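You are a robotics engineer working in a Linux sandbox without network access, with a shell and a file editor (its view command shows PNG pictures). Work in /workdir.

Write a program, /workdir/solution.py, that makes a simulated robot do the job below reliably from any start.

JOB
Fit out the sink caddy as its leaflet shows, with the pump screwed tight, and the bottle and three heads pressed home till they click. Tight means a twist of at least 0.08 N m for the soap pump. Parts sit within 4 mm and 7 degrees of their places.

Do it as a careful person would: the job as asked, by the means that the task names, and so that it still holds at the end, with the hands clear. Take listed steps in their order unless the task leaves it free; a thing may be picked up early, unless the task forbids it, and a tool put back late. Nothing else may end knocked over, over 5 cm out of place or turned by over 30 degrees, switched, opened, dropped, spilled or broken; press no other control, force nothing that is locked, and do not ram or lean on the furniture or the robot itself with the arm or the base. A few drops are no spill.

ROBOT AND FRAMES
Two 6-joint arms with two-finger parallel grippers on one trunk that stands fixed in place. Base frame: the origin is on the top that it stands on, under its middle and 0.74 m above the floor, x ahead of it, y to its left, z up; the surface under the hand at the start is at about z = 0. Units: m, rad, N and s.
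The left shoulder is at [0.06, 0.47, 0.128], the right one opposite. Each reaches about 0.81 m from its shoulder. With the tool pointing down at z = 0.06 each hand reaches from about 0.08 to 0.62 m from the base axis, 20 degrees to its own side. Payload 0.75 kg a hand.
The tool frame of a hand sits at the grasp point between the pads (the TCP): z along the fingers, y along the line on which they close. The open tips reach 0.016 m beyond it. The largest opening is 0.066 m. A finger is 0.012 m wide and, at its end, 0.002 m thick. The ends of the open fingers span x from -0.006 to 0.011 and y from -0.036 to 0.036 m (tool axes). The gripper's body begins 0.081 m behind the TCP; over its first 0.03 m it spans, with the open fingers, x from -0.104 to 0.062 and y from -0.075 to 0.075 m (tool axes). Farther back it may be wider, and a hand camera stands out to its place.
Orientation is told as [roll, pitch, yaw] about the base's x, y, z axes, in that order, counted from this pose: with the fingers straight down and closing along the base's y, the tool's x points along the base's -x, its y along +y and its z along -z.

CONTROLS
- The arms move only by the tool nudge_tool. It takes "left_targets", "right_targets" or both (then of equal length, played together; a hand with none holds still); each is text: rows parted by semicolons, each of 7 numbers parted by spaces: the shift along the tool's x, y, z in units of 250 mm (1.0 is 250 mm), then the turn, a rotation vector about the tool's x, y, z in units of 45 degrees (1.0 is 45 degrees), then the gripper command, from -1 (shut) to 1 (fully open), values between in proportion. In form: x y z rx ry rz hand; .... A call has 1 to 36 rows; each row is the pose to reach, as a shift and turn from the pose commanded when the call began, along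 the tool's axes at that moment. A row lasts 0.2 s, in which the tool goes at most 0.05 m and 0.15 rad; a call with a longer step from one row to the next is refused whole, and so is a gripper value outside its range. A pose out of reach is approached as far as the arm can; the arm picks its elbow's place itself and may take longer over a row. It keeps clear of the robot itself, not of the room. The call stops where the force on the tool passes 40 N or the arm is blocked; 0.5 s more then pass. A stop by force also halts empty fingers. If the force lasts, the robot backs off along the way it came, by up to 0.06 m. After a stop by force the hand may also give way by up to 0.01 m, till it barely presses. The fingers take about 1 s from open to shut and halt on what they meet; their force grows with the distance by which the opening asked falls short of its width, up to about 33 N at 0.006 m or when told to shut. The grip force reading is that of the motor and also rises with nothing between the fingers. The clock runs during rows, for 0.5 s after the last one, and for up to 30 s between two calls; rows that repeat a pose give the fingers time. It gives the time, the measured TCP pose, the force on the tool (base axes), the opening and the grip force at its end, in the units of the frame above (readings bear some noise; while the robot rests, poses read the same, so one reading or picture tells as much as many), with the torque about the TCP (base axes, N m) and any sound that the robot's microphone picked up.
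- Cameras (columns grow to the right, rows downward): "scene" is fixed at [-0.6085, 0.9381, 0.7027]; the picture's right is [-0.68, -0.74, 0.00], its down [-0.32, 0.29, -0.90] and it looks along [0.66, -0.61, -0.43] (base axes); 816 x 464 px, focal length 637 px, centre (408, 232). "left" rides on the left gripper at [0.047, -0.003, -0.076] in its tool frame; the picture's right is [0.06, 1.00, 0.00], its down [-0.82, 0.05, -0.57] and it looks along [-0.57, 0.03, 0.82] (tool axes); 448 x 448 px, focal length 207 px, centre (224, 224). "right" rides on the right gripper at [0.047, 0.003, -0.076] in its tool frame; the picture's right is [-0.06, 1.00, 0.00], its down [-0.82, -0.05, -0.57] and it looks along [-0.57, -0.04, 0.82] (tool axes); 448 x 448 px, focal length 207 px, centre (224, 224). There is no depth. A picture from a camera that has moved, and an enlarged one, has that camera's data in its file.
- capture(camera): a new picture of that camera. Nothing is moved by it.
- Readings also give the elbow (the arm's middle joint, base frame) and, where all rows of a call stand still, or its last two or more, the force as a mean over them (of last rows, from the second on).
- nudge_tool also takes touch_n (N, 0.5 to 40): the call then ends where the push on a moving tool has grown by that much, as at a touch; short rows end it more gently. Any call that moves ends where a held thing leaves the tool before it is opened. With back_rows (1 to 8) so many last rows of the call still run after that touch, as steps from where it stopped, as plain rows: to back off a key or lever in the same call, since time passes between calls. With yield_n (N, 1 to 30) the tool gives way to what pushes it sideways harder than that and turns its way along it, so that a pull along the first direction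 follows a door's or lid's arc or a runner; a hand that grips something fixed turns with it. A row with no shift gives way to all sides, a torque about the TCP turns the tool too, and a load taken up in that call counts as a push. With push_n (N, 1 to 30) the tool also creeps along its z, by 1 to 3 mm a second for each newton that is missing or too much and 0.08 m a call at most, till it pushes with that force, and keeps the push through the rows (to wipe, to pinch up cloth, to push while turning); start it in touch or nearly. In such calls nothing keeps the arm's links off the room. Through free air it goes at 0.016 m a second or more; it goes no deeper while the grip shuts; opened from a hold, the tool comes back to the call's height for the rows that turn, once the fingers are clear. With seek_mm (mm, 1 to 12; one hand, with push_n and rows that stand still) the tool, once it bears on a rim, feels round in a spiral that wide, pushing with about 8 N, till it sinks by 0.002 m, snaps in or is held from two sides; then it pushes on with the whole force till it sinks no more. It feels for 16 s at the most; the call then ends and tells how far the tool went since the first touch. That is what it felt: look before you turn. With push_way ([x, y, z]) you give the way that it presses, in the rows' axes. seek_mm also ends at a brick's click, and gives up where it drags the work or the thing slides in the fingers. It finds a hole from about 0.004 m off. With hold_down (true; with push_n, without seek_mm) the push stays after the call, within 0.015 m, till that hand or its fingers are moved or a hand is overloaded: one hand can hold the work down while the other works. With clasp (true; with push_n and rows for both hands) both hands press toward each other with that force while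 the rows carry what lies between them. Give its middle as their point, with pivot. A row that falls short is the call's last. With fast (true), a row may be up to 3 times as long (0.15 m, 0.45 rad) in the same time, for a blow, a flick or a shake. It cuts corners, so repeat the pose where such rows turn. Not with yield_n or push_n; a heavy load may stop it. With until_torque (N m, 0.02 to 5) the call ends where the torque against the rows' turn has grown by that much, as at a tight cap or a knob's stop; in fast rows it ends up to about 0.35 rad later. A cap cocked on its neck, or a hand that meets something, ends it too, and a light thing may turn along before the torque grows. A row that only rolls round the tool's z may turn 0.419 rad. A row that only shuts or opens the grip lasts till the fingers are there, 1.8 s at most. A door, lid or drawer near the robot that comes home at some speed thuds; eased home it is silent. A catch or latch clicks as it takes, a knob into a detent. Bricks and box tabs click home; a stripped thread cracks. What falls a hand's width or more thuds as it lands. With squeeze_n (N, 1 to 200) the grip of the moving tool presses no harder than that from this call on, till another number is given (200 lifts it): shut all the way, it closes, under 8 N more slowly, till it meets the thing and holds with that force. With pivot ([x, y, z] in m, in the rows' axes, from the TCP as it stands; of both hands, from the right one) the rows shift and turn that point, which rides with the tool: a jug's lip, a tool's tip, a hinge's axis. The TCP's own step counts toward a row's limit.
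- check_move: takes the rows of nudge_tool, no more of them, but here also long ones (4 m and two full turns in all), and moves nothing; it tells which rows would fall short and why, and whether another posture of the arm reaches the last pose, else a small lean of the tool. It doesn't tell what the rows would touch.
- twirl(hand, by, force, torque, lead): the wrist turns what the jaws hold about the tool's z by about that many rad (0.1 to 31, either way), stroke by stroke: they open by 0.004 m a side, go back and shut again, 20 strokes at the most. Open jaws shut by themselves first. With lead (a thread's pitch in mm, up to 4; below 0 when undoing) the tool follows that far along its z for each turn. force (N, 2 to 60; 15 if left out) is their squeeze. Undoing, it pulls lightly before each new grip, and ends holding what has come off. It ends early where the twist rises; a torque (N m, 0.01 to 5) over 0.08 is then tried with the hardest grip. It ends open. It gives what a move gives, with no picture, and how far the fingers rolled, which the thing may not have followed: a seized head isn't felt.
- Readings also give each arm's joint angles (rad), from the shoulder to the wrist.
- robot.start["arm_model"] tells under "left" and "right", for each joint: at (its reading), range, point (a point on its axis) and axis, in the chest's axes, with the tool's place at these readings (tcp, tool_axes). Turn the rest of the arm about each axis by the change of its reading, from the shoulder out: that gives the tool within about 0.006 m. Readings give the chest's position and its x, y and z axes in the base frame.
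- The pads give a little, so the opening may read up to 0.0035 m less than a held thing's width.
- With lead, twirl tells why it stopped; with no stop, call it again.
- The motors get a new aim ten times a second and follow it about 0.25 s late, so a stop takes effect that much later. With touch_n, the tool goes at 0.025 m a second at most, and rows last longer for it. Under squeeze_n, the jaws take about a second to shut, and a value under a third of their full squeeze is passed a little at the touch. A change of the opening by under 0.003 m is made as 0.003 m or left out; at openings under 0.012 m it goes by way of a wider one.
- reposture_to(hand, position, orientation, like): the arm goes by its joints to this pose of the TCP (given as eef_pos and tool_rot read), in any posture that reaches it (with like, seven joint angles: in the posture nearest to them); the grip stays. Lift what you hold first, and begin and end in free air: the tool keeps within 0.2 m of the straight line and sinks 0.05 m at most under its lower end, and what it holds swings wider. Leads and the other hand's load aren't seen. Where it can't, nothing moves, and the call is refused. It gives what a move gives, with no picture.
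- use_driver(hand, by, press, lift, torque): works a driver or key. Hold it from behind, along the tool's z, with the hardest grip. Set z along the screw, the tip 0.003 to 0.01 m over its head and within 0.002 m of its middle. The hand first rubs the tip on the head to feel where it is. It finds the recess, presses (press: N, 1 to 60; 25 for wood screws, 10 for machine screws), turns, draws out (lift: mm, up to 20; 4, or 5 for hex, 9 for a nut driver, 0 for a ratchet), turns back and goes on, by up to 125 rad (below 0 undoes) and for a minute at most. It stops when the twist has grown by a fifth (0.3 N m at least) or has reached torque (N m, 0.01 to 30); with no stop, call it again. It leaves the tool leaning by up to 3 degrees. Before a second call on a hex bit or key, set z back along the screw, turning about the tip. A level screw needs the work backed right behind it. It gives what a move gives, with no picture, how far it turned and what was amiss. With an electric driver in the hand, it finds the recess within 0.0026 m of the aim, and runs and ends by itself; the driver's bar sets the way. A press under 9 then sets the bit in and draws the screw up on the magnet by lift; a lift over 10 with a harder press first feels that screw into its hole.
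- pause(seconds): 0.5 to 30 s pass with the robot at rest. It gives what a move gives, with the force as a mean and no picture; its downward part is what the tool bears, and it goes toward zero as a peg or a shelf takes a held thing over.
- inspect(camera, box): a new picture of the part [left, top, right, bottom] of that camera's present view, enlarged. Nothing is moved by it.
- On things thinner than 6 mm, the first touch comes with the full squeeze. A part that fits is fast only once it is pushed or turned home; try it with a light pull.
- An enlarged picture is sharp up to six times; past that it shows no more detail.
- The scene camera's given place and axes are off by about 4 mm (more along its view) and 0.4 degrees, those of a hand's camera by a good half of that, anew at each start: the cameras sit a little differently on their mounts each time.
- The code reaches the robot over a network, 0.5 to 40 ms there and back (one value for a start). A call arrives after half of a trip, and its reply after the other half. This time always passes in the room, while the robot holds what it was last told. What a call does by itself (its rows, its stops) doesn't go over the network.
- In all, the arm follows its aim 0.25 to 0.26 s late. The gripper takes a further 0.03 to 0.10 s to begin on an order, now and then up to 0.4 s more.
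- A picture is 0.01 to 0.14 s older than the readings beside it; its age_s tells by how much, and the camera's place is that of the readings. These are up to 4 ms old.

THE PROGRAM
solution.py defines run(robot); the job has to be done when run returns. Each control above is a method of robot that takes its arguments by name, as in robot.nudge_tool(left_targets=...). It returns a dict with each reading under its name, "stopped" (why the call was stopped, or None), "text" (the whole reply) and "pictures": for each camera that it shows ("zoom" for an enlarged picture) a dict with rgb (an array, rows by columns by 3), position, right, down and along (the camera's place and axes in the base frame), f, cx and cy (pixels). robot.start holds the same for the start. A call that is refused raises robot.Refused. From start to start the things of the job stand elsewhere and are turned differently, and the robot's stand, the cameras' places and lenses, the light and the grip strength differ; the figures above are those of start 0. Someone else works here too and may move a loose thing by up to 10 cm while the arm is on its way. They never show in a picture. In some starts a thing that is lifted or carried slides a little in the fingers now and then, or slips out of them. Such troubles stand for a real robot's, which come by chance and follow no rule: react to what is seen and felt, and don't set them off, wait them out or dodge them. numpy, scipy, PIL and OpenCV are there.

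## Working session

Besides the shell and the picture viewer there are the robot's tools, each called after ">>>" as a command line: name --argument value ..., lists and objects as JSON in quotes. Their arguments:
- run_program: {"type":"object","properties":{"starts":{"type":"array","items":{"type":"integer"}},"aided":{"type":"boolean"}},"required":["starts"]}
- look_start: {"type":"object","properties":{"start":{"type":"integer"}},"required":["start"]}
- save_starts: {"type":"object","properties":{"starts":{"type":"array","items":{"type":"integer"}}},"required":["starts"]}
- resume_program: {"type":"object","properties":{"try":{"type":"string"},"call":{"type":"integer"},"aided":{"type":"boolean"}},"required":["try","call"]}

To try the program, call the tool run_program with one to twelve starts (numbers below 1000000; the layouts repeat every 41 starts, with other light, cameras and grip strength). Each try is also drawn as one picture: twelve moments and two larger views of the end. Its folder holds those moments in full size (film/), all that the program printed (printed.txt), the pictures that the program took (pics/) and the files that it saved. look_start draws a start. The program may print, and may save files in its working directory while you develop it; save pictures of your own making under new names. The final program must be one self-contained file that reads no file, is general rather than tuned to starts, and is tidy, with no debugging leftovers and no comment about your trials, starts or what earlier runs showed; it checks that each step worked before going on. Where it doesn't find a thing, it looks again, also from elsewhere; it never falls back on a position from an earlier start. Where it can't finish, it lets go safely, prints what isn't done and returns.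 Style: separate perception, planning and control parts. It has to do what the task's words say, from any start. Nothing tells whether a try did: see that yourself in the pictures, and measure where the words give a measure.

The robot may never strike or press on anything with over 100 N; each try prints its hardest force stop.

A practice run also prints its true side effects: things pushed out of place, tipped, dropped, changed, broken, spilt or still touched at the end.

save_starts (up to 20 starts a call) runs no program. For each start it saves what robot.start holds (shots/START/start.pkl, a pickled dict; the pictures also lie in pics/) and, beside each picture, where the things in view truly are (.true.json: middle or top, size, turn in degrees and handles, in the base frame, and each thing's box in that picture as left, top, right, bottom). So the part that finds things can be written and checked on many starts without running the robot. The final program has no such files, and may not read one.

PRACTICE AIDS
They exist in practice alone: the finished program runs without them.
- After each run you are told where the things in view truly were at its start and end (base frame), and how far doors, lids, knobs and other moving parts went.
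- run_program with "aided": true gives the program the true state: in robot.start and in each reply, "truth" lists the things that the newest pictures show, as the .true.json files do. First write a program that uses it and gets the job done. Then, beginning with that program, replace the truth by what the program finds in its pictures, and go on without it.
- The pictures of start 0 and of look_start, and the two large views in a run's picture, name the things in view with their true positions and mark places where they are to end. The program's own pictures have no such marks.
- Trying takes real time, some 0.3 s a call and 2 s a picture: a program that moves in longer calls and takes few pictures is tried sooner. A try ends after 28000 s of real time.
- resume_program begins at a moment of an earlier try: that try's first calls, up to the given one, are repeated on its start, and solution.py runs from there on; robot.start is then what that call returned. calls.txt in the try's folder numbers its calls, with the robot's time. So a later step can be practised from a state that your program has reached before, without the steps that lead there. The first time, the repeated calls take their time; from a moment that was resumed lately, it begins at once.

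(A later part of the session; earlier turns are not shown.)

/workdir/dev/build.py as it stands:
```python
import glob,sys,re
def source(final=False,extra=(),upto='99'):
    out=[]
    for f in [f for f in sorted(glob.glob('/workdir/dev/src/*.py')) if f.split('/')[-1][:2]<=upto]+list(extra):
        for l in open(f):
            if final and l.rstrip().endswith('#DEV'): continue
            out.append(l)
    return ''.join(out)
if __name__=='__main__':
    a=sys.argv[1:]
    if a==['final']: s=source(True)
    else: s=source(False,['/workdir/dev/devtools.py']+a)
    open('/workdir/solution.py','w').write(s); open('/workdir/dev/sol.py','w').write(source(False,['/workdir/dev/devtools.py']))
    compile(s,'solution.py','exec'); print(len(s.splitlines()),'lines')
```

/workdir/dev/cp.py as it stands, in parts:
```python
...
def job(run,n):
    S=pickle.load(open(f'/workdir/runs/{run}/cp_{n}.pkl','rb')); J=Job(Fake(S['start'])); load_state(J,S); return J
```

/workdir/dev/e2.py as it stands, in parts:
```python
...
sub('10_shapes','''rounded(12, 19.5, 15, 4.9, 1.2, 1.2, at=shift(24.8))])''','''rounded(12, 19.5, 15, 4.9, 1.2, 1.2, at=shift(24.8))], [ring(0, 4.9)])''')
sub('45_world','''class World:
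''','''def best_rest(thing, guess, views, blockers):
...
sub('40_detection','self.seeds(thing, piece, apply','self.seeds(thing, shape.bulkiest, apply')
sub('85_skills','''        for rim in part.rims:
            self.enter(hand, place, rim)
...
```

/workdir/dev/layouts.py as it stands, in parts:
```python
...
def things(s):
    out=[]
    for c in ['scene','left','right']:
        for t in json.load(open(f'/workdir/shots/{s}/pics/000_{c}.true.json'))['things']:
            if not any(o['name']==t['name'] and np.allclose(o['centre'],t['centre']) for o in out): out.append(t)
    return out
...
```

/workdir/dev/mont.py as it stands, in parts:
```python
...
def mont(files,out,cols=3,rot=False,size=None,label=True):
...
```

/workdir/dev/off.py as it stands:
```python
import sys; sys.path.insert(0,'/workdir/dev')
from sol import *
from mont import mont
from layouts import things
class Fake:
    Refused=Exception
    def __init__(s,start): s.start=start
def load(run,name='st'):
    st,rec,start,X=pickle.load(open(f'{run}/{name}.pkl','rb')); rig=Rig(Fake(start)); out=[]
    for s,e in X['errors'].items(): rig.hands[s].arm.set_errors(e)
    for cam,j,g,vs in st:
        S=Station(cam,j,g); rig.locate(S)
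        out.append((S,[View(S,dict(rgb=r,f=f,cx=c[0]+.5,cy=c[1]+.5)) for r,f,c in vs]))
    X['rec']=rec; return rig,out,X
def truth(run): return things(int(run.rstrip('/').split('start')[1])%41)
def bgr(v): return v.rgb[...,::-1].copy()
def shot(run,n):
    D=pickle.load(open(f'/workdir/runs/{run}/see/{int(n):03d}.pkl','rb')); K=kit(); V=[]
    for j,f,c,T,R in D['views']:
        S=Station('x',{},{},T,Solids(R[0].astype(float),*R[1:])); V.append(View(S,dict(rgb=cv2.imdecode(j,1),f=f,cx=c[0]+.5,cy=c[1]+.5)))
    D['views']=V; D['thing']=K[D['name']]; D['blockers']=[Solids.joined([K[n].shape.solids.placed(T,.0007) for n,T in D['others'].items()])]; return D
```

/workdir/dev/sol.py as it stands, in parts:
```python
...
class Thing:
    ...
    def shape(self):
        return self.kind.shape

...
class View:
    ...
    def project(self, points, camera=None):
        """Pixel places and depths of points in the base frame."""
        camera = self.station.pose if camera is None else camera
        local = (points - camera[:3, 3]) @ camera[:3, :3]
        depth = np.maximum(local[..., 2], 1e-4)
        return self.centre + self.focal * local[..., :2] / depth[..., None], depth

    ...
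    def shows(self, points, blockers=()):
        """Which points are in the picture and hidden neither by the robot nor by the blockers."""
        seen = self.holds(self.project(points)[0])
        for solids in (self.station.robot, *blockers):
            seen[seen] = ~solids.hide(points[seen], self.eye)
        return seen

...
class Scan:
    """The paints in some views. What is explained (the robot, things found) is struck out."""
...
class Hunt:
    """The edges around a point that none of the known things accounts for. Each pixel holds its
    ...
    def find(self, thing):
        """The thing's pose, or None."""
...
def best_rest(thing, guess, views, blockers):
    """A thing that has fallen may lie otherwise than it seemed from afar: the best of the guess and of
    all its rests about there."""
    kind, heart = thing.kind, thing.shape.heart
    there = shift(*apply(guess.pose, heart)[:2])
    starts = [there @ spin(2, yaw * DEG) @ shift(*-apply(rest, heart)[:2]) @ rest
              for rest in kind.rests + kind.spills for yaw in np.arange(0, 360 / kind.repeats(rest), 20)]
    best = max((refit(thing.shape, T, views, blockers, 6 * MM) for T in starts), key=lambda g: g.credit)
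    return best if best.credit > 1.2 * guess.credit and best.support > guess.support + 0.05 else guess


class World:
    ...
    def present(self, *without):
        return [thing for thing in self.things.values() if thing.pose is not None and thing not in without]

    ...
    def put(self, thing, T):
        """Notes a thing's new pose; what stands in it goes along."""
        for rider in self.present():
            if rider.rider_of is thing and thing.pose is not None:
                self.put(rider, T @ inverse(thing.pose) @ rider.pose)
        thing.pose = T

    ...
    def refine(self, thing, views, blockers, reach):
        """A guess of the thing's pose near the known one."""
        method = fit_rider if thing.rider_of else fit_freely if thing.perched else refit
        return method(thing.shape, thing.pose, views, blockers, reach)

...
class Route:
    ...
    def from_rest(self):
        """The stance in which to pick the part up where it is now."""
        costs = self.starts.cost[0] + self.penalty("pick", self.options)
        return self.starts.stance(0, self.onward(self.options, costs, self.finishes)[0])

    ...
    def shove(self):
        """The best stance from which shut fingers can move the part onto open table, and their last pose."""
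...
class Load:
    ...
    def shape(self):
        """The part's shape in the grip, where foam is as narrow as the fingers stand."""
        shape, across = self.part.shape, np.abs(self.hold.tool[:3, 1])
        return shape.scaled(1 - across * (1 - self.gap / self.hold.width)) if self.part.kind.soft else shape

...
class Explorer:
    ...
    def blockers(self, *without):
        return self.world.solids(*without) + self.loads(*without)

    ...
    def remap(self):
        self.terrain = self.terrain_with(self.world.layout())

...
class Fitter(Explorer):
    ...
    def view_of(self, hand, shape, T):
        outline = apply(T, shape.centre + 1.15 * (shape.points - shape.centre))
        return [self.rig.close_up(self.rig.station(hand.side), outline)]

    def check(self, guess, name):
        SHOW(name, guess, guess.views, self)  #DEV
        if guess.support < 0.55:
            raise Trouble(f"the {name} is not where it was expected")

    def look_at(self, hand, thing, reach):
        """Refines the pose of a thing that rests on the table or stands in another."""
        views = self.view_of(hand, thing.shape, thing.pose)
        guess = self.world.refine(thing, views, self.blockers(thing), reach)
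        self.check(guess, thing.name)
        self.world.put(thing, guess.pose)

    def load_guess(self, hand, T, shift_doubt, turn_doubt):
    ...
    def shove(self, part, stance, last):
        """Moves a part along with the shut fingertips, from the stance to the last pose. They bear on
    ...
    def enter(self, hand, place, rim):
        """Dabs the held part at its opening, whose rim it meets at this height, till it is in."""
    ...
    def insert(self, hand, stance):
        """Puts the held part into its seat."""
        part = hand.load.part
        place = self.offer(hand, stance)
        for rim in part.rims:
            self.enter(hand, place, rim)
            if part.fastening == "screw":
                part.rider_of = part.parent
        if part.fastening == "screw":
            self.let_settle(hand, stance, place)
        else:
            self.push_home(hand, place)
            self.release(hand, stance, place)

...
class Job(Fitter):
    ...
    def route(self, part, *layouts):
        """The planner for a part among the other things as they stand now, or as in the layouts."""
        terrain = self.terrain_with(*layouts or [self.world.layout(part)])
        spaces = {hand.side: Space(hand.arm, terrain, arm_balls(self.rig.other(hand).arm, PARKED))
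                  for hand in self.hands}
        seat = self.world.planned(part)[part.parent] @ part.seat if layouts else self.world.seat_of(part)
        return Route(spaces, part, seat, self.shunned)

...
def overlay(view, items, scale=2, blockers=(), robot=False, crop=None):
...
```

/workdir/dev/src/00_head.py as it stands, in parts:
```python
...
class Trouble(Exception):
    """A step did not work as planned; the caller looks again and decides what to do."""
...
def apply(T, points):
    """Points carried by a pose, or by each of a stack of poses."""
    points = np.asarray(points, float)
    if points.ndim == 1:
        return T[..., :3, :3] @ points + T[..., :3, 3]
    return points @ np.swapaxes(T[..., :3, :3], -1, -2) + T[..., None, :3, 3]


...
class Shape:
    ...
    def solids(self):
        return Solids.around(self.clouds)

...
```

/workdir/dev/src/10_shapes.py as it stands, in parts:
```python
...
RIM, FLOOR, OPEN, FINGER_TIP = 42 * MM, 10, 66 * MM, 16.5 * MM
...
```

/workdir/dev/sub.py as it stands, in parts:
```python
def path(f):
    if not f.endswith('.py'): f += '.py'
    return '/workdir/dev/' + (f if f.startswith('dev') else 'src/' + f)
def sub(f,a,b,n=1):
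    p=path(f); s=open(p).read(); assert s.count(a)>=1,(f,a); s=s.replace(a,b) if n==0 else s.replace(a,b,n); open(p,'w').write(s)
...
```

```bash
cd /workdir && cat > dev/e3.py <<'E'
import sys; sys.path.insert(0,'dev')
from sub import *
sub('85_skills','''        views = self.view_of(hand, thing.shape, thing.pose)
        guess = self.world.refine(thing, views, self.blockers(thing), reach)
        self.check(guess, thing.name)
        self.world.put(thing, guess.pose)
''','''        views, blockers = self.view_of(hand, thing.shape, thing.pose), self.blockers(thing)
        best = guess = self.world.refine(thing, views, blockers, reach)
        if thing.last is not None and not (thing.rider_of or thing.perched):
            best = best_rest(thing, guess, views, blockers)
        self.check(best, thing.name)
        self.world.put(thing, best.pose)
        if best is not guess:
            raise Trouble(f"the {thing.name} lies otherwise than it seemed from afar")
''')
sub('45_world','''    return best if best.credit > 1.2 * guess.credit and best.support > guess.support + 0.05 else guess
''','''    return best if best.credit > 1.2 * guess.credit and best.support > max(guess.support + 0.05, 0.7) else guess
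''')
sub('85_skills','''        for rim in part.rims:
            self.enter(hand, place, rim)
            if part.fastening == "screw":
                part.rider_of = part.parent
        if part.fastening == "screw":
''','''        for rim in part.rims:
            self.enter(hand, place, rim)
            part.rider_of = part.parent if part.fastening else None
        if part.fastening == "screw":
''')
E
python3 dev/e3.py; cat dev/src/55_regrasp.py | sed -n 175,309p; cat dev/src/42_hunt.py
```

```text
                q, room = space.arm.solve(raised(tools, 4 * MM))
                good = (room.min(0) > 0.1) & (np.ptp(q, axis=0).max(1) < 1)
                for postures in q:
                    good[good] = space.allows(postures[good], 5.5 * MM)
                if good.any():
                    return Stance(side, None, tools[1, good.argmax()], self.part.pose, 1.0, cost), tools[-2, good.argmax()]
        raise Trouble(f"the {self.part.name} can be neither taken nor pushed")

    def aside(self, options, costs):
        """Which of the options is best for setting the part down on open table, and the stance there."""
        usable = np.flatnonzero(np.isfinite(costs))
        cost, index, _, stance = self.by_table([options[k] for k in usable], costs[usable])
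        if not np.isfinite(cost):
            raise Trouble(f"there is no room for the {self.part.name}")
        return usable[index], stance()

    def from_hand(self, side, hold):
        """Where to take the part that is held thus: ("seat", stance), ("table", stance) or
        ("hand", (giver's stance, taker's stance))."""
        options = [(side, hold)]
        return self.onward(options, np.zeros(1), self.at_seat(options))[1:]

    def for_turning(self):
        """A stance from straight above from which the hand can turn the seated part all round."""
        hold = min(self.kind.holds, key=lambda hold: hold.tool[2, 2])
        hold = Hold(shift(z=3 * MM) @ hold.tool, hold.width)
        place = shift(*self.part.pose[:2, 3], self.seat[2, 3] + 5 * MM)
        stances = Stances(self.spaces, [(side, hold) for side in SIDES], [place], self.kind.symmetries, 0.0, 0.0)
        costs = stances.cost[0] + self.penalty("turn", stances.options)
        for k, side in enumerate(SIDES):
            space = self.spaces[side].with_gap(OPEN)
            costs[k] += 5 * np.mean(~space.allows(space.arm.solve(place @ self.kind.symmetries @ hold.tool)[0], 2 * MM))
        LOG("   turning", costs)  #DEV
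        if not np.isfinite(costs.min()):
            raise Trouble(f"no hand can reach the {self.part.name} from above")
        return stances.stance(0, np.argmin(costs))

    def roll_span(self, side, q):
        """Between which rolls of the wrist, on either side of the present one, the hand is free."""
        rolls = np.linspace(-2.8, 2.8, 57)
        free = self.spaces[side].with_gap(OPEN).allows(np.c_[np.tile(q[:5], (len(rolls), 1)), rolls], 2 * MM)
        blocked = rolls[~free]
        low, high = blocked[blocked < q[5]].max(initial=-2.9) + 0.1, blocked[blocked >= q[5]].min(initial=2.9) - 0.1
        if high - low < 0.5:
            raise Trouble(f"there is no room to turn the {self.part.name}")
        return low, high

    def in_place(self, purpose, holds):
        """The best stance, with one of these holds, at the part that stands in its parent, or None."""
        options = [(side, hold) for side in SIDES for hold in holds]
        stances = Stances(self.spaces, options, [self.part.pose], self.kind.symmetries, 0.0, 0.8)
        costs = stances.cost[0] + self.penalty(purpose, options)
        return stances.stance(0, np.argmin(costs)) if np.isfinite(costs.min()) else None

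    def onward(self, options, costs, finishes):
        """The best of the options that have these costs so far, and its next destination."""
        direct = costs + finishes.cost[0] + self.penalty("seat", options)
        first = int(np.argmin(direct))
        plans = [(direct[first], first, "seat", lambda: finishes.stance(0, first))]
        usable = np.flatnonzero(np.isfinite(costs))
        if len(usable) and direct[first] > costs.min() + REGRASP_COST + self.finishes.cost.min():
            change = self.by_table if self.kind.stable else self.by_hand
            cost, index, purpose, stance = change([options[k] for k in usable], costs[usable])
            plans.append((cost, usable[index], purpose, stance))
        cost, index, purpose, stance = min(plans, key=lambda plan: plan[0])
        if not np.isfinite(cost):
            raise Trouble(f"no way was found to bring the {self.part.name} to its place")
        LOG("   route", self.part.name, purpose, round(cost, 2))  #DEV
        return index, purpose, stance()

    def remaining(self):
        return self.finishes.cost[0] + self.penalty("seat", self.options)

    @cached_property
    def places(self):
        return free_places(self.spaces["left"].terrain, self.kind)

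    def on_table(self, options):
        places, costs = self.places
        stances = Stances(self.spaces, options, places, self.kind.symmetries, 8 * MM, 0.25)
        stances.cost += costs[:, None] / 2
        return stances

    def by_table(self, options, costs):
        if not len(self.places[0]):
            return np.inf, 0, "table", None
        first = self.on_table(options)
        penalties = self.penalty("table", options) + self.whim("table", len(first.cost))
        so_far = costs + first.cost + penalties + REGRASP_COST
        last = np.flatnonzero(np.isfinite(self.remaining()))
        ahead = (self.on_table([self.options[k] for k in last]).cost + self.remaining()[last]).min(1, initial=np.inf)
        if (so_far + ahead[:, None]).min() > costs.min() + 2 * REGRASP_COST + 2.0:
            steps = self.on_table(self.options).cost
            for _ in range(3):
                in_hand = (steps + ahead[:, None]).min(0) + REGRASP_COST
                ahead = np.minimum(ahead, (steps + in_hand).min(1))
        place, index = np.unravel_index(np.argmin(so_far + ahead[:, None]), so_far.shape)
        return so_far[place, index] + ahead[place], index, "table", lambda: first.stance(place, index)

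    def by_hand(self, options, costs):
        """The best handover. A plate that is held by its edges is tilted for it; where the taker
        can't finish, it may pass the plate back."""
        by_edges = options[0][1].width > 10 * MM
        places = np.array([shift(x, y, z) @ spin(2, yaw * DEG) @ spin(1, tilt * DEG) @ spin(0, lean * DEG)
                           for x, y, z in ((0.26, 0, 0.17), (0.2, 0, 0.21), (0.32, 0, 0.22))
                           for yaw in range(0, 360, 30) for lean in (-25, 0, 25)
                           for tilt in ((-45, 45) if by_edges else (0,))])
        unturned, remaining = np.eye(4)[None], self.remaining()
        if by_edges:
            remaining = np.minimum(remaining, remaining.min() + 3 * REGRASP_COST)
        takers = [(side, Hold(S @ hold.tool, hold.width), cost) for (side, hold), cost in zip(self.options, remaining)
                  for S in self.kind.symmetries if np.isfinite(cost) and hold.width < 10 * MM]
        giving = Stances(self.spaces, options, places, unturned, 0.0, 0.2, 0.85)
        taking = Stances(self.spaces, [taker[:2] for taker in takers], places, unturned, 0.0, 0.2, 0.85)
        giving.cost += self.whim("hand", len(places))
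        taking.cost += [taker[2] for taker in takers]
        total = (costs + giving.cost)[:, :, None] + taking.cost[:, None] + REGRASP_COST
        for (i, (side, hold)), (j, (other, taken, _)) in itertools.product(enumerate(options), enumerate(takers)):
            if np.isfinite(total[:, i, j]).any():
                total[:, i, j] += np.inf if side == other else crowding(hold, taken)
        for flat in np.argsort(total, axis=None)[:200]:
            place, i, j = np.unravel_index(flat, total.shape)
            pair = giving.stance(place, i), taking.stance(place, j)
            if np.isfinite(total[place, i, j]) and self.can_meet(*pair):
                return total[place, i, j], i, "hand", lambda: pair
        return np.inf, 0, "hand", None

    def can_meet(self, giving, taking):
        """Whether the taker can come straight at the giver from a distance, with the arms well apart."""
        giver, taker = self.spaces[giving.side].arm, self.spaces[taking.side].arm
        q, room = taker.solve(np.array([taking.tool, taker.backed(taking.tool, 2 * HOVER, 0)]))
        near, far = ball_gaps(arm_balls(giver, giver.solve(giving.tool)[0]), arm_balls(taker, q))
        return not giving.upward + taking.upward and room.min() > 0.02 \
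            and self.spaces[taking.side].allows(q, 20 * MM).all() \
            and min(near[:8].min(), near[:, :8].min(), far.min()) > 0.03


# ======================================================================================
# Perception: finding a fallen thing in any pose
# ======================================================================================

class Hunt:
    """The edges around a point that none of the known things accounts for. Each pixel holds its
    edge's strength and twice its direction as a complex number, so that clutter cancels out."""

    def __init__(self, scan, point, known, blockers):
        self.point, self.blockers, self.random = point, blockers, np.random.default_rng(0)
        self.grid = point * [1, 1, 0] + np.mgrid[-100:101:8, -100:101:8, 8:165:8].reshape(3, -1).T * MM
        self.views = sorted(scan.facing(point, 0), key=lambda view: -np.mean(view.shows(self.grid[::50])))[:10]
        self.scan = Scan(self.views)
        self.fields = [self.strange_edges(view, known) for view in self.views]

    def strange_edges(self, view, known):
        image = view.contrast(0.9)
        field = np.sum((cv2.Sobel(image, -1, 1, 0) + 1j * cv2.Sobel(image, -1, 0, 1)) ** 2, -1) / 64
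        field /= np.abs(field) + 9
        strange = np.ones(field.shape, np.uint8)
        for shape, T in known:
            points = apply(T, shape.outline(T, view.eye, 1.5 * MM)[0])
            pixels = view.project(points[view.shows(points, self.blockers)])[0].round().astype(int)
            strange[pixels[:, 1], pixels[:, 0]] = 0
        field *= cv2.erode(strange, np.ones((5, 5)))
        return np.float32(np.dstack([field.real, field.imag]))

    def blurred(self, fields, width):
        return [cv2.GaussianBlur(field, (0, 0), width / view.pixel_size(self.point))
                for view, field in zip(self.views, fields)]

    def likely_places(self, thing):
        """Where the thing's middle may be: outside the known things, where the views show its paints."""
        merits = painted_skin(thing.shape, thing.paints)[2].max(0).astype(np.float32)
        images = [cv2.dilate(merits[paint_map(view)], np.ones((3, 3))).repeat(2, 0).repeat(2, 1) for view in self.views]
        votes = sum(lookup(image, view.project(self.grid)[0])
                    for view, image in zip(self.views, self.blurred(images, 3 * MM)))
        votes /= 1 + sum(view.holds(view.project(self.grid)[0]) for view in self.views)
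        votes[self.blockers[0].distance(self.grid).min(1) < -4 * MM] = -1
        return self.grid[np.argsort(-votes)[:min(2500, np.sum(votes > 0.5 * votes.max()))]]

    def best_place(self, shape, R, places, fields, spacing):
        """The shape, turned by R, at that of the places where the edges agree best: the score and the pose."""
        middle, total = places.mean(0), np.zeros(len(places))
        T = pose(R, middle) @ shift(*-shape.centre)
        for view, field in zip(self.views, fields):
            points, ways = shape.outline(T, view.eye, spacing)
            along = view.project(apply(T, points + 1e-4 * ways))[0] - view.project(apply(T, points))[0]
            doubled = -np.square(unit(along) @ [1, 1j])
            values = lookup(field, view.project(places[:, None] - middle + apply(T, points))[0])
            total += values[..., 0] @ doubled.real + values[..., 1] @ doubled.imag
        return total.max(), shift(*places[np.argmax(total)] - middle) @ T

    def improve(self, shape, T, width, fields):
        """The best of some random poses near T, with its score."""
        places = apply(T, shape.centre) + self.random.normal(0, 1.3 * width, (60, 3))
        turns = self.random.normal(0, 1.5 * width / shape.radius, (14, 3))
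        return max((self.best_place(shape, rotation_of(turn) @ T[:3, :3], places, fields, shape.radius / 10)
                    for turn in turns), key=lambda entry: entry[0])

    def candidates(self, shape, places):
        """A few poses that agree well with the strange edges, found from coarse to fine."""
        fields = self.blurred(self.fields, min(4 * MM, shape.radius / 9))
        found = [self.best_place(shape, R, places, fields, shape.radius / 5)
                 for R in Rotation.random(500, self.random).as_matrix()]
        for keep, width in ((50, 3 * MM), (20, 2 * MM), (10, 1.2 * MM)):
            fields = self.blurred(self.fields, width)
            found.sort(key=lambda entry: -entry[0])
            found = [self.improve(shape, T, width, fields) for _, T in found[:keep]]
        return [T for _, T in found]

    def find(self, thing):
        """The thing's pose, or None."""
        shape, places = thing.shape, self.likely_places(thing)
        guesses = [fit_freely(shape, T, self.views, self.blockers, 4 * MM)
                   for T in (self.candidates(shape, places) if len(places) else ())]
        for guess in sorted(guesses, key=lambda guess: -guess.support * guess.seen):
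            whole = sum(np.sum(view.shows(apply(guess.pose, shape.outline(guess.pose, view.eye, 3 * MM)[0])))
                        for view in self.views) * 3 * MM
            LOG("      hunt", thing.name, apply(guess.pose, shape.centre) * 1e3, np.array([guess.support, guess.seen, guess.seen / (whole + 1e-9), self.scan.likeness(thing, guess.pose)])) if guess.support > 0.6 else 0  #DEV
            if guess.support > 0.7 and guess.seen > max(0.5 * whole, 0.3) \
                    and self.scan.likeness(thing, guess.pose) > 0.4:
                return guess.pose
        return None


def fit_freely(shape, T, views, blockers, reach):
    guess = Guess(shape, T, certainty(reach, reach / shape.radius))
    fit([guess], views, narrowing(reach), blockers)
    return guess
```

```bash
cd /workdir && grep -n "DROP second" -A45 runs/091_start9/log.txt | cut -c1-170 | grep -v "confirm" | head -60; grep -n "DROP dish handle" -A40 runs/091_start24/log.txt | cut -c1-170 | grep -v confirm | head -20; grep -i "divider" runs/091_start9/printed.txt | tail -5; ls runs/091_start9 runs/091_start9/see | tail -50 | tr '\n' ' '
```

```text
149:DROP second divider [332.41  47.68 158.32]
150-TROUBLE 346 dropped on purpose 
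164-      candidate second divider [[370.44  64.43   1.9 ]] 44 0.75 0.57 0.8
165-   seek second divider [370.44  64.43   1.9 ]
166-CHECKPOINT second divider 410 t 542.5 cpu 56
167-   shove left lean 0 up 1.0 cost -0.43 [385.37  68.54  20.29]
168-   call 414 nudge_tool stopped in row 9 (left hand): the force on the tool changed by as much as was asked; the commanded pose now lies on the row's line, as far alon
169-TROUBLE 414 stopped in row 9 (left hand): the force on the tool changed by as much as was asked; the commanded pose now lies on the row's line, as far along as the to
184-CHECKPOINT second divider 479 t 626.9 cpu 65
185-   shove left lean 0 up 1.0 cost -0.46 [382.73  73.7   20.29]
186-   call 482 nudge_tool stopped in row 7 (left hand): the force on the tool changed by as much as was asked; the commanded pose now lies on the row's line, as far alon
187-TROUBLE 482 stopped in row 7 (left hand): the force on the tool changed by as much as was asked; the commanded pose now lies on the row's line, as far along as the to
417:DROP dish handle [ 433.37 -125.26  248.89]
418-   call 783 nudge_tool None {'heard': 'thud'}
419-TROUBLE 784 dropped on purpose 
429-      candidate dish handle [[468.82 -71.46  12.85]] -81 0.95 0.79 3.44
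430-   seek dish handle [468.82 -71.46  12.85]
431-CHECKPOINT dish handle 848 t 1179.5 cpu 98
432-TROUBLE 848 the dish handle can be neither taken nor pushed 
443-CHECKPOINT dish handle 910 t 1244.2 cpu 103
444-TROUBLE 910 the dish handle can be neither taken nor pushed 
455-CHECKPOINT dish handle 974 t 1308.3 cpu 108
456-TROUBLE 974 the dish handle can be neither taken nor pushed 
Trying again: no way was found to bring the first divider to its place.
FAILED the second divider could not be fitted
127.pkl 128.pkl 129.pkl 130.pkl 131.pkl 132.pkl 133.pkl 134.pkl 135.pkl 136.pkl 137.pkl 138.pkl 139.pkl 140.pkl 141.jpg 142.pkl 143.pkl 144.pkl 145.pkl 146.pkl 147.pkl 148.pkl 149.pkl 150.pkl 151.pkl 152.pkl 153.pkl 154.pkl 155.pkl 156.pkl 157.jpg 158.pkl 159.pkl 160.pkl 161.pkl 162.pkl 163.pkl 164.pkl 165.pkl 166.pkl 167.pkl 168.pkl 169.pkl 170.pkl 171.pkl 172.pkl 173.jpg 174.pkl 175.pkl 176.pkl 
```

```bash
cd /workdir && sed -n 1,175p dev/src/55_regrasp.py; cat dev/cp.py; cat dev/x7.py
```

```text
# ======================================================================================
# Planning: which hand takes a part how, and where it changes its grip on the way
# ======================================================================================

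REGRASP_COST = 1.2
MIDDLE = np.array([0.28, 0])
# Bends of the elbow and their costs: a nearly straight arm moves in jerks.
STRETCH_COST = (0.2, 0.48, 0.75), (3.0, 0.33, 0.0)


@dataclass
class Stance:
    """A hand's pose at a part that rests at `place`; upward tells the way in and out (see Kinematics.backed)."""
    side: str
    hold: Hold
    tool: np.ndarray
    place: np.ndarray
    upward: float
    cost: float


class Stances:
    """The best stance for each of some places and each of some (side, hold) options."""

    def __init__(self, spaces, options, places, symmetries, lift, lean_cost, slant=0.55):
        self.options, self.places = options, np.array(places)
        self.cost = np.full((len(places), len(options)), np.inf)
        self.choices = {}
        for k, (side, hold) in enumerate(options):
            turned = self.places[:, None] @ symmetries
            costs, upward = rate_stances(spaces[side], hold, turned @ hold.tool, lift, lean_cost, slant)
            best = np.arange(len(places)), costs.argmin(1)
            self.cost[:, k] = costs[best] + hold.cost
            self.choices[k] = turned[best], upward[best]

    def stance(self, place, option):
        (side, hold), (turned, upward) = self.options[option], self.choices[option]
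        return Stance(side, hold, turned[place] @ hold.tool, turned[place], upward[place], self.cost[place, option])


def rate_stances(space, hold, tools, lift, lean_cost, slant):
    """The cost of each tool pose (infinite where it won't do) and the best way in to it. slant is
    how much the closing line may rise."""
    size, tools = tools.shape[:-2], tools.reshape(-1, 4, 4)
    cost, upward = np.full(len(tools), np.inf), np.zeros(len(tools))
    space = space.with_gap(hold.gap)
    left = np.flatnonzero((tools[:, 2, 2] < -0.3) & (np.abs(tools[:, 2, 1]) < slant))
    q, room = space.arm.solve(tools[left])
    above = raised(tools[left], lift)
    good = np.minimum(room, space.arm.solve(space.arm.within_reach(above, above[:, :3, 3], 3 * DEG))[1]) > 0.03
    room = np.minimum(room, space.arm.solve(above)[1])
    good[good] = space.allows(q[good], 1.5 * MM)
    left, q, room = left[good], q[good], room[good]
    plain = lean_cost * np.arccos(np.minimum(-tools[left, 2, 2], 1)) ** 2 + 2 * np.maximum(0.25 - room, 0) \
        + 0.5 * ~space.allows(q, 3.5 * MM) + 0.2 * ~space.allows(q, 8 * MM) \
        + 0.06 * q[:, 3] ** 2 + 0.15 * np.maximum(q[:, 1], 0) ** 2 + 2 * np.abs(tools[left, 2, 1]) \
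        + np.interp(q[:, 2] - space.arm.crook, *STRETCH_COST)
    for way in (0.0, 0.5, 1.0):
        good = np.isinf(cost[left])
        for distance, margin in ((HOVER, 5 * MM), (45 * MM, 2 * MM), (20 * MM, 1.5 * MM)):
            there, room = space.arm.solve(space.arm.backed(tools[left[good]], distance, way))
            good[good] = (room > 0.02) & (np.abs(there - q[good]).max(1) < 1.0) & space.allows(there, margin)
        cost[left[good]], upward[left[good]] = plain[good] + 0.4 * way, way
    return cost.reshape(size), upward.reshape(size)


def open_spots(terrain):
    """Spots of open table, the roomiest and most central first."""
    spots = np.array([(x, y, 0) for x in np.arange(0.1, 0.52, 0.035) for y in np.arange(-0.42, 0.43, 0.035)])
    room = sum(terrain.height(spots, margin) < 3 * MM for margin in (44 * MM, 60 * MM, 80 * MM))
    chosen = []
    for k in np.argsort(np.abs(spots[:, 1]) + np.abs(spots[:, 0] - 0.25) - room):
        if room[k] and all(length(spots[k] - other) > 0.09 for other in chosen):
            chosen.append(spots[k])
    return chosen


def free_places(terrain, kind):
    """Poses in which a part may be set down on open table, and what each costs."""
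    places, costs, chosen = [], [], open_spots(terrain)
    for rest, cost in [(rest, 0.0) for rest in kind.rests[:kind.stable]] + [(rest, 1.0) for rest in kind.spills]:
        rest = shift(*-apply(rest, kind.shape.centre)[:2]) @ rest
        yaws = np.arange(0, 360 / kind.repeats(rest), 30) * DEG
        places += [shift(*spot) @ spin(2, yaw) @ rest for spot in chosen[:16] for yaw in yaws]
        costs += [cost] * (len(places) - len(costs))
    places = np.array(places).reshape(-1, 4, 4)
    free = terrain.clears(raised(places, 20 * MM), skin_of(kind.shape, 14 * MM), 15 * MM)
    return places[free], np.array(costs)[free]


def crowding(first, second):
    """What it costs that the hands come close in two holds on the same part; infinite if they might touch."""
    palm = PALM.solids.placed(first.tool)
    fingers = Solids.joined([FINGER.solids.placed(T) for T in finger_poses(first.tool, first.gap)])
    points = apply(second.tool, np.vstack([hand_points(round(second.gap, 3), 6 * MM), skin_of(PALM, 14 * MM)]))
    gap = palm.distance(points).min()
    return 60 * max(55 * MM - gap, 0) if gap > 20 * MM and fingers.distance(points).min() > 4 * MM else np.inf


def poking_poses(ahead):
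    """Tool poses, the most upright first, whose fingertips stand on the origin to move along x.
    The hand leans backward or sideways, or, if allowed, ahead."""
    leans = [(0, 0)] + list(itertools.product((22, 40), range(0, 360, 45) if ahead else range(90, 271, 45)))
    turns = [spin(2, toward * DEG) @ spin(1, lean * DEG) @ spin(2, (roll - toward) * DEG) @ DOWNWARD
             for lean, toward in leans for roll in (90, -90, 0, 180)]
    return np.array([raised(T, 6 * MM * abs(T[2, 0])) @ shift(z=-FINGER_TIP) for T in turns])


class Route:
    """Plans a part's way to its seat. spaces: the room for each arm without the part itself."""

    def __init__(self, spaces, part, seat, shunned):
        self.spaces, self.part, self.kind, self.shunned = spaces, part, part.kind, shunned
        self.options = [(side, hold) for side in SIDES for hold in self.kind.holds]
        self.seat = seat

    @cached_property
    def finishes(self):
        return self.at_seat(self.options)

    def at_seat(self, options):
        return Stances(self.spaces, options, [self.seat], self.kind.symmetries, self.part.entry - 2 * MM, 0.8)

    def penalty(self, purpose, options):
        return np.array([self.shunned[purpose, side, hold] + self.shunned[purpose, side] for side, hold in options])

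    def whim(self, purpose, count):
        """Random costs for some places, so that a step that has failed is tried elsewhere."""
        weight = sum(self.shunned[purpose, side] for side in SIDES)
        return np.random.default_rng(int(10 * weight)).uniform(0, 3 * weight, (count, 1))

    @cached_property
    def starts(self):
        return Stances(self.spaces, self.options, [self.part.pose], self.kind.symmetries, self.part.depth, 0.25)

    def blocked(self):
        return not np.isfinite(self.starts.cost).any()

    def from_rest(self):
        """The stance in which to pick the part up where it is now."""
        costs = self.starts.cost[0] + self.penalty("pick", self.options)
        return self.starts.stance(0, self.onward(self.options, costs, self.finishes)[0])

    def shoves(self):
        """Ways to move the part onto open table: their costs and where the fingertips begin and end.
        They push it from behind or, if it lies flat, draw it along by its upper face."""
        terrain, skin = self.spaces["left"].terrain, apply(self.part.pose, skin_of(self.kind.shape, 6 * MM))
        centre, top = skin.mean(0), skin[:, 2].max()
        for way, distance in itertools.product(spin(2, np.arange(0, 360, 15) * DEG)[:, :3, 0], (0.05, 0.09, 0.14)):
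            swept = skin + np.linspace(0, distance, 15)[1:, None, None] * way
            rammed = np.mean(swept[..., 2] < terrain.height(swept, 0) - 3 * MM)
            room = np.mean([terrain.height(swept[-1], margin * MM) < 3 * MM for margin in (12, 24, 40, 70)])
            cost = 40 * rammed - 2 * room + 3 * distance
            cost += 2 * (length((centre + distance * way)[:2] - MIDDLE) - length(centre[:2] - MIDDLE))
            if self.part.lies_flat:
                yield cost, centre * [1, 1, 0] + top * UP + np.outer([16 * MM, 16 * MM + distance], way)
                continue
            behind = np.max((centre - skin) @ way) + 12 * MM
            tips = centre + np.linspace(-behind - 0.3 * np.ptp(skin[:, 2]), distance - behind + 8 * MM, 30)[:, None] * way
            tips[:, 2] = height = max(terrain.height(tips, 10 * MM).max() + 6 * MM, top - 75 * MM)
            if height < top - 5 * MM:
                yield cost + 15 * max(height - centre[2], 0), tips[[0, -1]]

    def shove(self):
        """The best stance from which shut fingers can move the part onto open table, and their last pose."""
        shoves, pokes = list(self.shoves()), poking_poses(self.part.lies_flat)
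        costs = np.array([cost for cost, _ in shoves]) + self.whim("shove", len(shoves))[:, 0]
        for cost, (first, last) in (shoves[k] for k in np.argsort(costs)):
            tips = [first + HOVER * UP, *np.linspace(first, last, 4), last + HOVER * UP]
            tools = np.array([shift(*tip) @ spin(2, np.arctan2(*(last - first)[1::-1])) @ pokes for tip in tips])
            for side in SIDES[::1 if first[1] > 0 else -1]:
                space = self.spaces[side].with_gap(0)
                q, room = space.arm.solve(raised(tools, 4 * MM))
from off import *
import sol
sol.LOG=lambda *a: print(*a)
def job(run,n):
    S=pickle.load(open(f'/workdir/runs/{run}/cp_{n}.pkl','rb')); J=Job(Fake(S['start'])); load_state(J,S); return J


# ---- dev: drop each part once while it is carried ----
class Dropper(Job):
    def __init__(s, robot):
        super().__init__(robot); s.dropped = set(); s.rng = np.random.default_rng(int(os.getcwd().split('start')[-1]) + int(os.getcwd().split('/')[-1][:3])); s.armed = False
        send = s.rig.send

        def sending(hand, aims, **options):
            if s.armed and hand.load and len(aims) > 8:
                s.armed = False; send(hand, aims[:s.rng.integers(5, min(len(aims), 14))]); LOG('DROP', hand.load.part.name, hand.tool[:3, 3] * 1e3)
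                s.rig.grip(hand, min(hand.gap + 8 * MM, OPEN)); s.rig.grip(hand, 0)
                raise Trouble('dropped on purpose')
            return send(hand, aims, **options)
        s.rig.send = sending

    def pick(s, part, stance):
        super().pick(part, stance)
        if part not in s.dropped:
            s.dropped.add(part); s.armed = s.rng.random() < (1 if 'head' in part.name or 'first' in part.name else 0.45)

    def finish(s, part):
        try:
            if part.parent.fitted or part.parent is s.world.caddy: super().finish(part)
        except Trouble as t:
            print('FAILED', t); LOG('FAILED', t); s.rig.robot.capture(camera='scene'); pickle.dump(s.rig.robot.truths, open('truths.pkl', 'wb')); s.retreat(); s.empty_hands()
            s.world.parts.remove(part)
            for q in [q for q in s.world.parts if q.parent is part or q.parent.parent is part]: s.world.parts.remove(q)


Job = Dropper
```

```bash
cd /workdir && cat dev/hunt.py; ls runs/091_start9/*.pkl | xargs -n1 basename | tr '\n' ' '; sed -n 85,168p dev/src/80_explore.py
```

```text
from cp import *
import time
sol.LOG=lambda *a:0
CASES=[('062_start28',245,'first divider',(421,88),(421,58,44)),('062_start28',1579,'dish head',(360,-118),(361,-123,134)),('062_start29',246,'first divider',(341,46),(353,40,70)),
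('062_start29',1569,'dish head',(269,-85),(305,-91,62)),('062_start30',690,'pump head',(256,-44),(278,-66,11)),('062_start30',1452,'cup handle',(380,-228),(420,-204,29)),
('062_start31',248,'first divider',(339,-36),(349,-37,70)),('062_start31',1222,'pump head',(265,-100),(264,-42,10)),
('062_start32',1006,'pump head',(450,-52),(494,-78,13)),('062_start33',303,'first divider',(332,59),(336,80,57)),('062_start33',852,'second divider',(345,129),(333,73,44)),('063_start36',307,'first divider',(250,150),(274,178,35))]
def case(k):
    run,n,name,near,true=CASES[k]; J=job(run,n); s=J.surveys; ov=[]
    while not os.path.exists(f'/workdir/runs/{run}/st{s}.pkl'): s-=1
    for t in (s,s+2):
        if os.path.exists(f'/workdir/runs/{run}/st{t}.pkl'): rig,st,X=load('/workdir/runs/'+run,f'st{t}'); ov+=[v for _,v in st]
    W=J.world; p=W.things[name]; p.pose=p.rider_of=None
    return J,W,p,ov,np.array([*near,45])*MM,np.array(true)*MM
if __name__=='__main__':
    ims=[]
    for k in map(int,sys.argv[1:]):
        J,W,p,ov,near,true=case(k); scan=Scan([v for g in ov for v in g[1:]]); t0=time.time()
        H=Hunt(scan,near,[(t.shape,t.pose) for t in W.present()],W.solids()); 
        print(k,p.name,len(H.views),'place rank',np.argmax(length(H.likely_places(p)-true)<.008),len(H.likely_places(p)))
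        C=H.candidates(p); F=H.blurred(H.fields,.8*MM); out=[]
        for T in C:
            G=Guess(p.shape,T,certainty(3*MM,8*DEG)); fit([G],H.views,narrowing(4*MM),W.solids()); c=apply(G.pose,p.shape.centre)
            a=H.best_place(p.shape,pose(G.pose[:3,:3]),c[None],F,3*MM)[0]
            out.append((G.support,G.seen,a*3*MM/max(G.seen,1e-3),scan.likeness(p,G.pose),length(c-true)*1e3,G.pose))
        out.sort(key=lambda o:-o[0]*o[1]*o[2])
        for o in out[:2]+[o for o in out[2:] if (o[4]<6)!=(out[0][4]<6)][:2]: print('   ',np.array(o[:5]))
        print('   %.0f s'%(time.time()-t0))
        for v in [v for v in H.views if v.shows(true[None])[0]][:2]:
            u=v.project(true)[0].astype(int); a,b=np.clip(u-70,0,448-140)*2
            ims+=[overlay(v,[(p.shape,out[0][5])])[b:b+280,a:a+280]]
    mont(ims,'/workdir/dev/m.png',6,size=230)
cal1.pkl cp_1020.pkl cp_1055.pkl cp_1071.pkl cp_110.pkl cp_1104.pkl cp_1197.pkl cp_1212.pkl cp_126.pkl cp_1283.pkl cp_1289.pkl cp_1321.pkl cp_1337.pkl cp_1370.pkl cp_1383.pkl cp_1417.pkl cp_1432.pkl cp_1497.pkl cp_1510.pkl cp_1537.pkl cp_1553.pkl cp_1620.pkl cp_1636.pkl cp_1671.pkl cp_1690.pkl cp_1718.pkl cp_1764.pkl cp_1782.pkl cp_1809.pkl cp_1851.pkl cp_1867.pkl cp_1896.pkl cp_191.pkl cp_1940.pkl cp_2025.pkl cp_262.pkl cp_279.pkl cp_329.pkl cp_343.pkl cp_410.pkl cp_479.pkl cp_544.pkl cp_611.pkl cp_678.pkl cp_747.pkl cp_815.pkl cp_832.pkl cp_846.pkl cp_980.pkl cp_995.pkl more12.pkl moves.pkl st1.pkl st10.pkl st11.pkl st13.pkl st14.pkl st15.pkl st2.pkl st3.pkl st4.pkl st5.pkl st6.pkl st7.pkl st8.pkl st9.pkl truths.pkl 
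    def study_caddy(self, hand, caddy, sightings, taken):
        """Views the caddy in widely different postures; returns its pose after calibrating."""
        arms = {h.side: h.arm for h in self.hands}
        top = apply(caddy, RIM * UP)
        q, cameras = viewpoints(self.space(hand), top, (0.22, 0.32, 0.44), np.array([0, 20, 38, 50]) * DEG)
        worth = (0.6 + 0.4 * np.abs(cameras[:, :3, 0] @ caddy[:3, 0])) / length(cameras[:, :3, 3] - top) ** 0.3
        chosen = [q[np.argmax(worth)]]
        while len(chosen) < 11:
            chosen.append(q[np.argmax(travel(q[:, None] - chosen).min(1) * worth)])
        while chosen:
            index = np.argmin(travel(np.array(chosen) - hand.q)) if len(chosen) < 11 else 0
            if not self.reached(hand, chosen.pop(index)):
                continue
            station = self.rig.station(hand.side)
            known = sum(s.side == hand.side for s in sightings) >= 2
            outline = apply(caddy, CADDY.points * [1.1, 1.3, 1])
            views = [self.rig.close_up(station, outline) if known else self.rig.picture(station)]
            taken.append(views)
            sighting = locate_on_caddy(views, caddy, known)
            if sighting:
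                sightings.append(sighting)
                caddy = calibrate(arms, sightings, caddy)[0]
        self.go(hand, PARKED)
        return caddy

    def overviews(self):
        """Overviews of the whole table, from other viewpoints each time."""
        self.surveys += 1
        return [views for hand in self.hands for views in self.survey(hand, self.surveys - 1)]

    def close_looks(self):
        """Views of each half of the caddy from two sides: per station a plain and an enlarged one."""
        found, eyes = [], {}
        for hand in self.hands:
            for x in (-0.06, 0.06):
                half = self.world.caddy.pose @ shift(x)
                waist = apply(half, ring(0.07, 0.07, 0.036, count=12))
                outline = apply(half, np.vstack([ring(z, 0.1, 0.06, count=12) for z in (0.02, 0.18)]))
                with suppress(Trouble):
                    blockers = Solids.joined([POLE.solids, *self.blockers()])
                    self.go(hand, best_view(self.space(hand), hand.q, waist, blockers, eyes.get(x)))
                    station = self.station(hand)
                    found.append([self.rig.picture(station), self.rig.close_up(station, outline)])
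                    eyes[x] = station.pose[:3, 3]
            self.go(hand, PARKED)
        return found

    def get_bearings(self):
        """Finds the caddy and calibrates both arms. Returns the overviews."""
        for _ in range(4):
            overviews = self.overviews()
            caddy = find_caddy(overviews)
            if caddy is None:
                continue
            sightings, taken = [], list(overviews)
            for hand in self.hands:
                caddy = self.study_caddy(hand, caddy, sightings, taken)
            for reaches in ([5, 3, 2, 1.5], [2.5, 1.5, 1.2]):
                for views in taken:
                    self.rig.locate(views[0].station)
                sightings = [s for s in (sight_caddy(views, caddy, np.array(reaches) * MM) for views in taken) if s]
                caddy, explained = calibrate({h.side: h.arm for h in self.hands}, sightings, caddy)
            dump(self.rig, taken, "cal%d.pkl" % self.surveys, caddy=caddy)  #DEV
            if explained >= 8:
                for views in overviews:
                    self.rig.locate(views[0].station)
                self.world.caddy.pose = caddy
                return overviews
            for hand in self.hands:
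                hand.arm.set_errors(np.zeros(18))
        raise Trouble("the caddy was not found")

    def take_stock(self, overviews):
        """Updates the model from these overviews, and from further ones if something is missing."""
        held = [hand.load.part for hand in self.hands if hand.load]
        missing = self.world.take_stock(overviews, held, False)
        dump(self.rig, overviews, "st%d.pkl" % self.surveys, caddy=self.world.caddy.pose)  #DEV
        self.remap()
        if missing:
            more = self.overviews() + self.close_looks()
            dump(self.rig, overviews + more, "more%d.pkl" % self.surveys, caddy=self.world.caddy.pose)  #DEV
            self.world.take_stock(overviews + more, held, True)
            self.remap()
```

```bash
cd /workdir && cat > dev/t95.py <<'E'
from cp import *
import time
J=job('091_start9',410); W=J.world; p=W.things['second divider']; print(J.surveys,p.last)
ov=[]
for t in (J.surveys,J.surveys+1):
    rig,st,X=load('/workdir/runs/091_start9',f'st{t}'); ov+=[v for _,v in st]
T0=p.pose; p.pose=None
scan=Scan([v for g in ov for v in g[1:]])
H=Hunt(scan,np.r_[apply(T0,p.shape.centre)[:2],RIM],[(t.shape,t.pose) for t in W.present()],W.solids()); T=H.find(p); print(T)
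ims=[]; true=apply(T0,p.shape.centre)+[0,0,.02]
for v in [v for v in H.views if v.shows(true[None])[0]][:4]:
    u=v.project(true)[0].astype(int); a,b=np.clip(u-80,0,448-160)*2
    ims+=[overlay(v,[(p.shape,T if T is not None else T0)])[b:b+320,a:a+320]]
mont(ims,'/workdir/dev/m.png',4,size=300)
if T is not None:
    p.pose,p.perched=T,True; J.remap(); R=J.route(p)
    try: print(R.from_rest())
    except Trouble as t: print(t); print(R.shove())
E
rm -f dev/m.png; python3 dev/build.py > /dev/null; cd dev; python3 t95.py
```

```text
4 None
      hunt second divider [372.78  68.21  24.67] [0.72 1.28 0.99 1.  ]
[[-0.68 -0.74 -0.01  0.37]
 [ 0.   -0.02  1.    0.04]
 [-0.74  0.68  0.01  0.02]
 [ 0.    0.    0.    1.  ]]
   route second divider hand 6.24
Stance(side='left', hold=Hold(tool=array([[ 0.21,  0.  , -0.98,  0.02],
       [ 0.98, -0.  ,  0.21, -0.  ],
       [-0.  , -1.  , -0.  ,  0.03],
       [ 0.  ,  0.  ,  0.  ,  1.  ]]), width=0.056, cost=0.0), tool=array([[ 0.86,  0.01, -0.51,  0.38],
       [ 0.02, -1.  ,  0.  ,  0.07],
       [-0.51, -0.01, -0.86,  0.04],
       [ 0.  ,  0.  ,  0.  ,  1.  ]]), place=array([[ 0.68,  0.74, -0.01,  0.37],
       [-0.  ,  0.02,  1.  ,  0.04],
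       [ 0.74, -0.68,  0.01,  0.02],
       [ 0.  ,  0.  ,  0.  ,  1.  ]]), upward=np.float64(0.0), cost=np.float64(1.2050028567549316))
```

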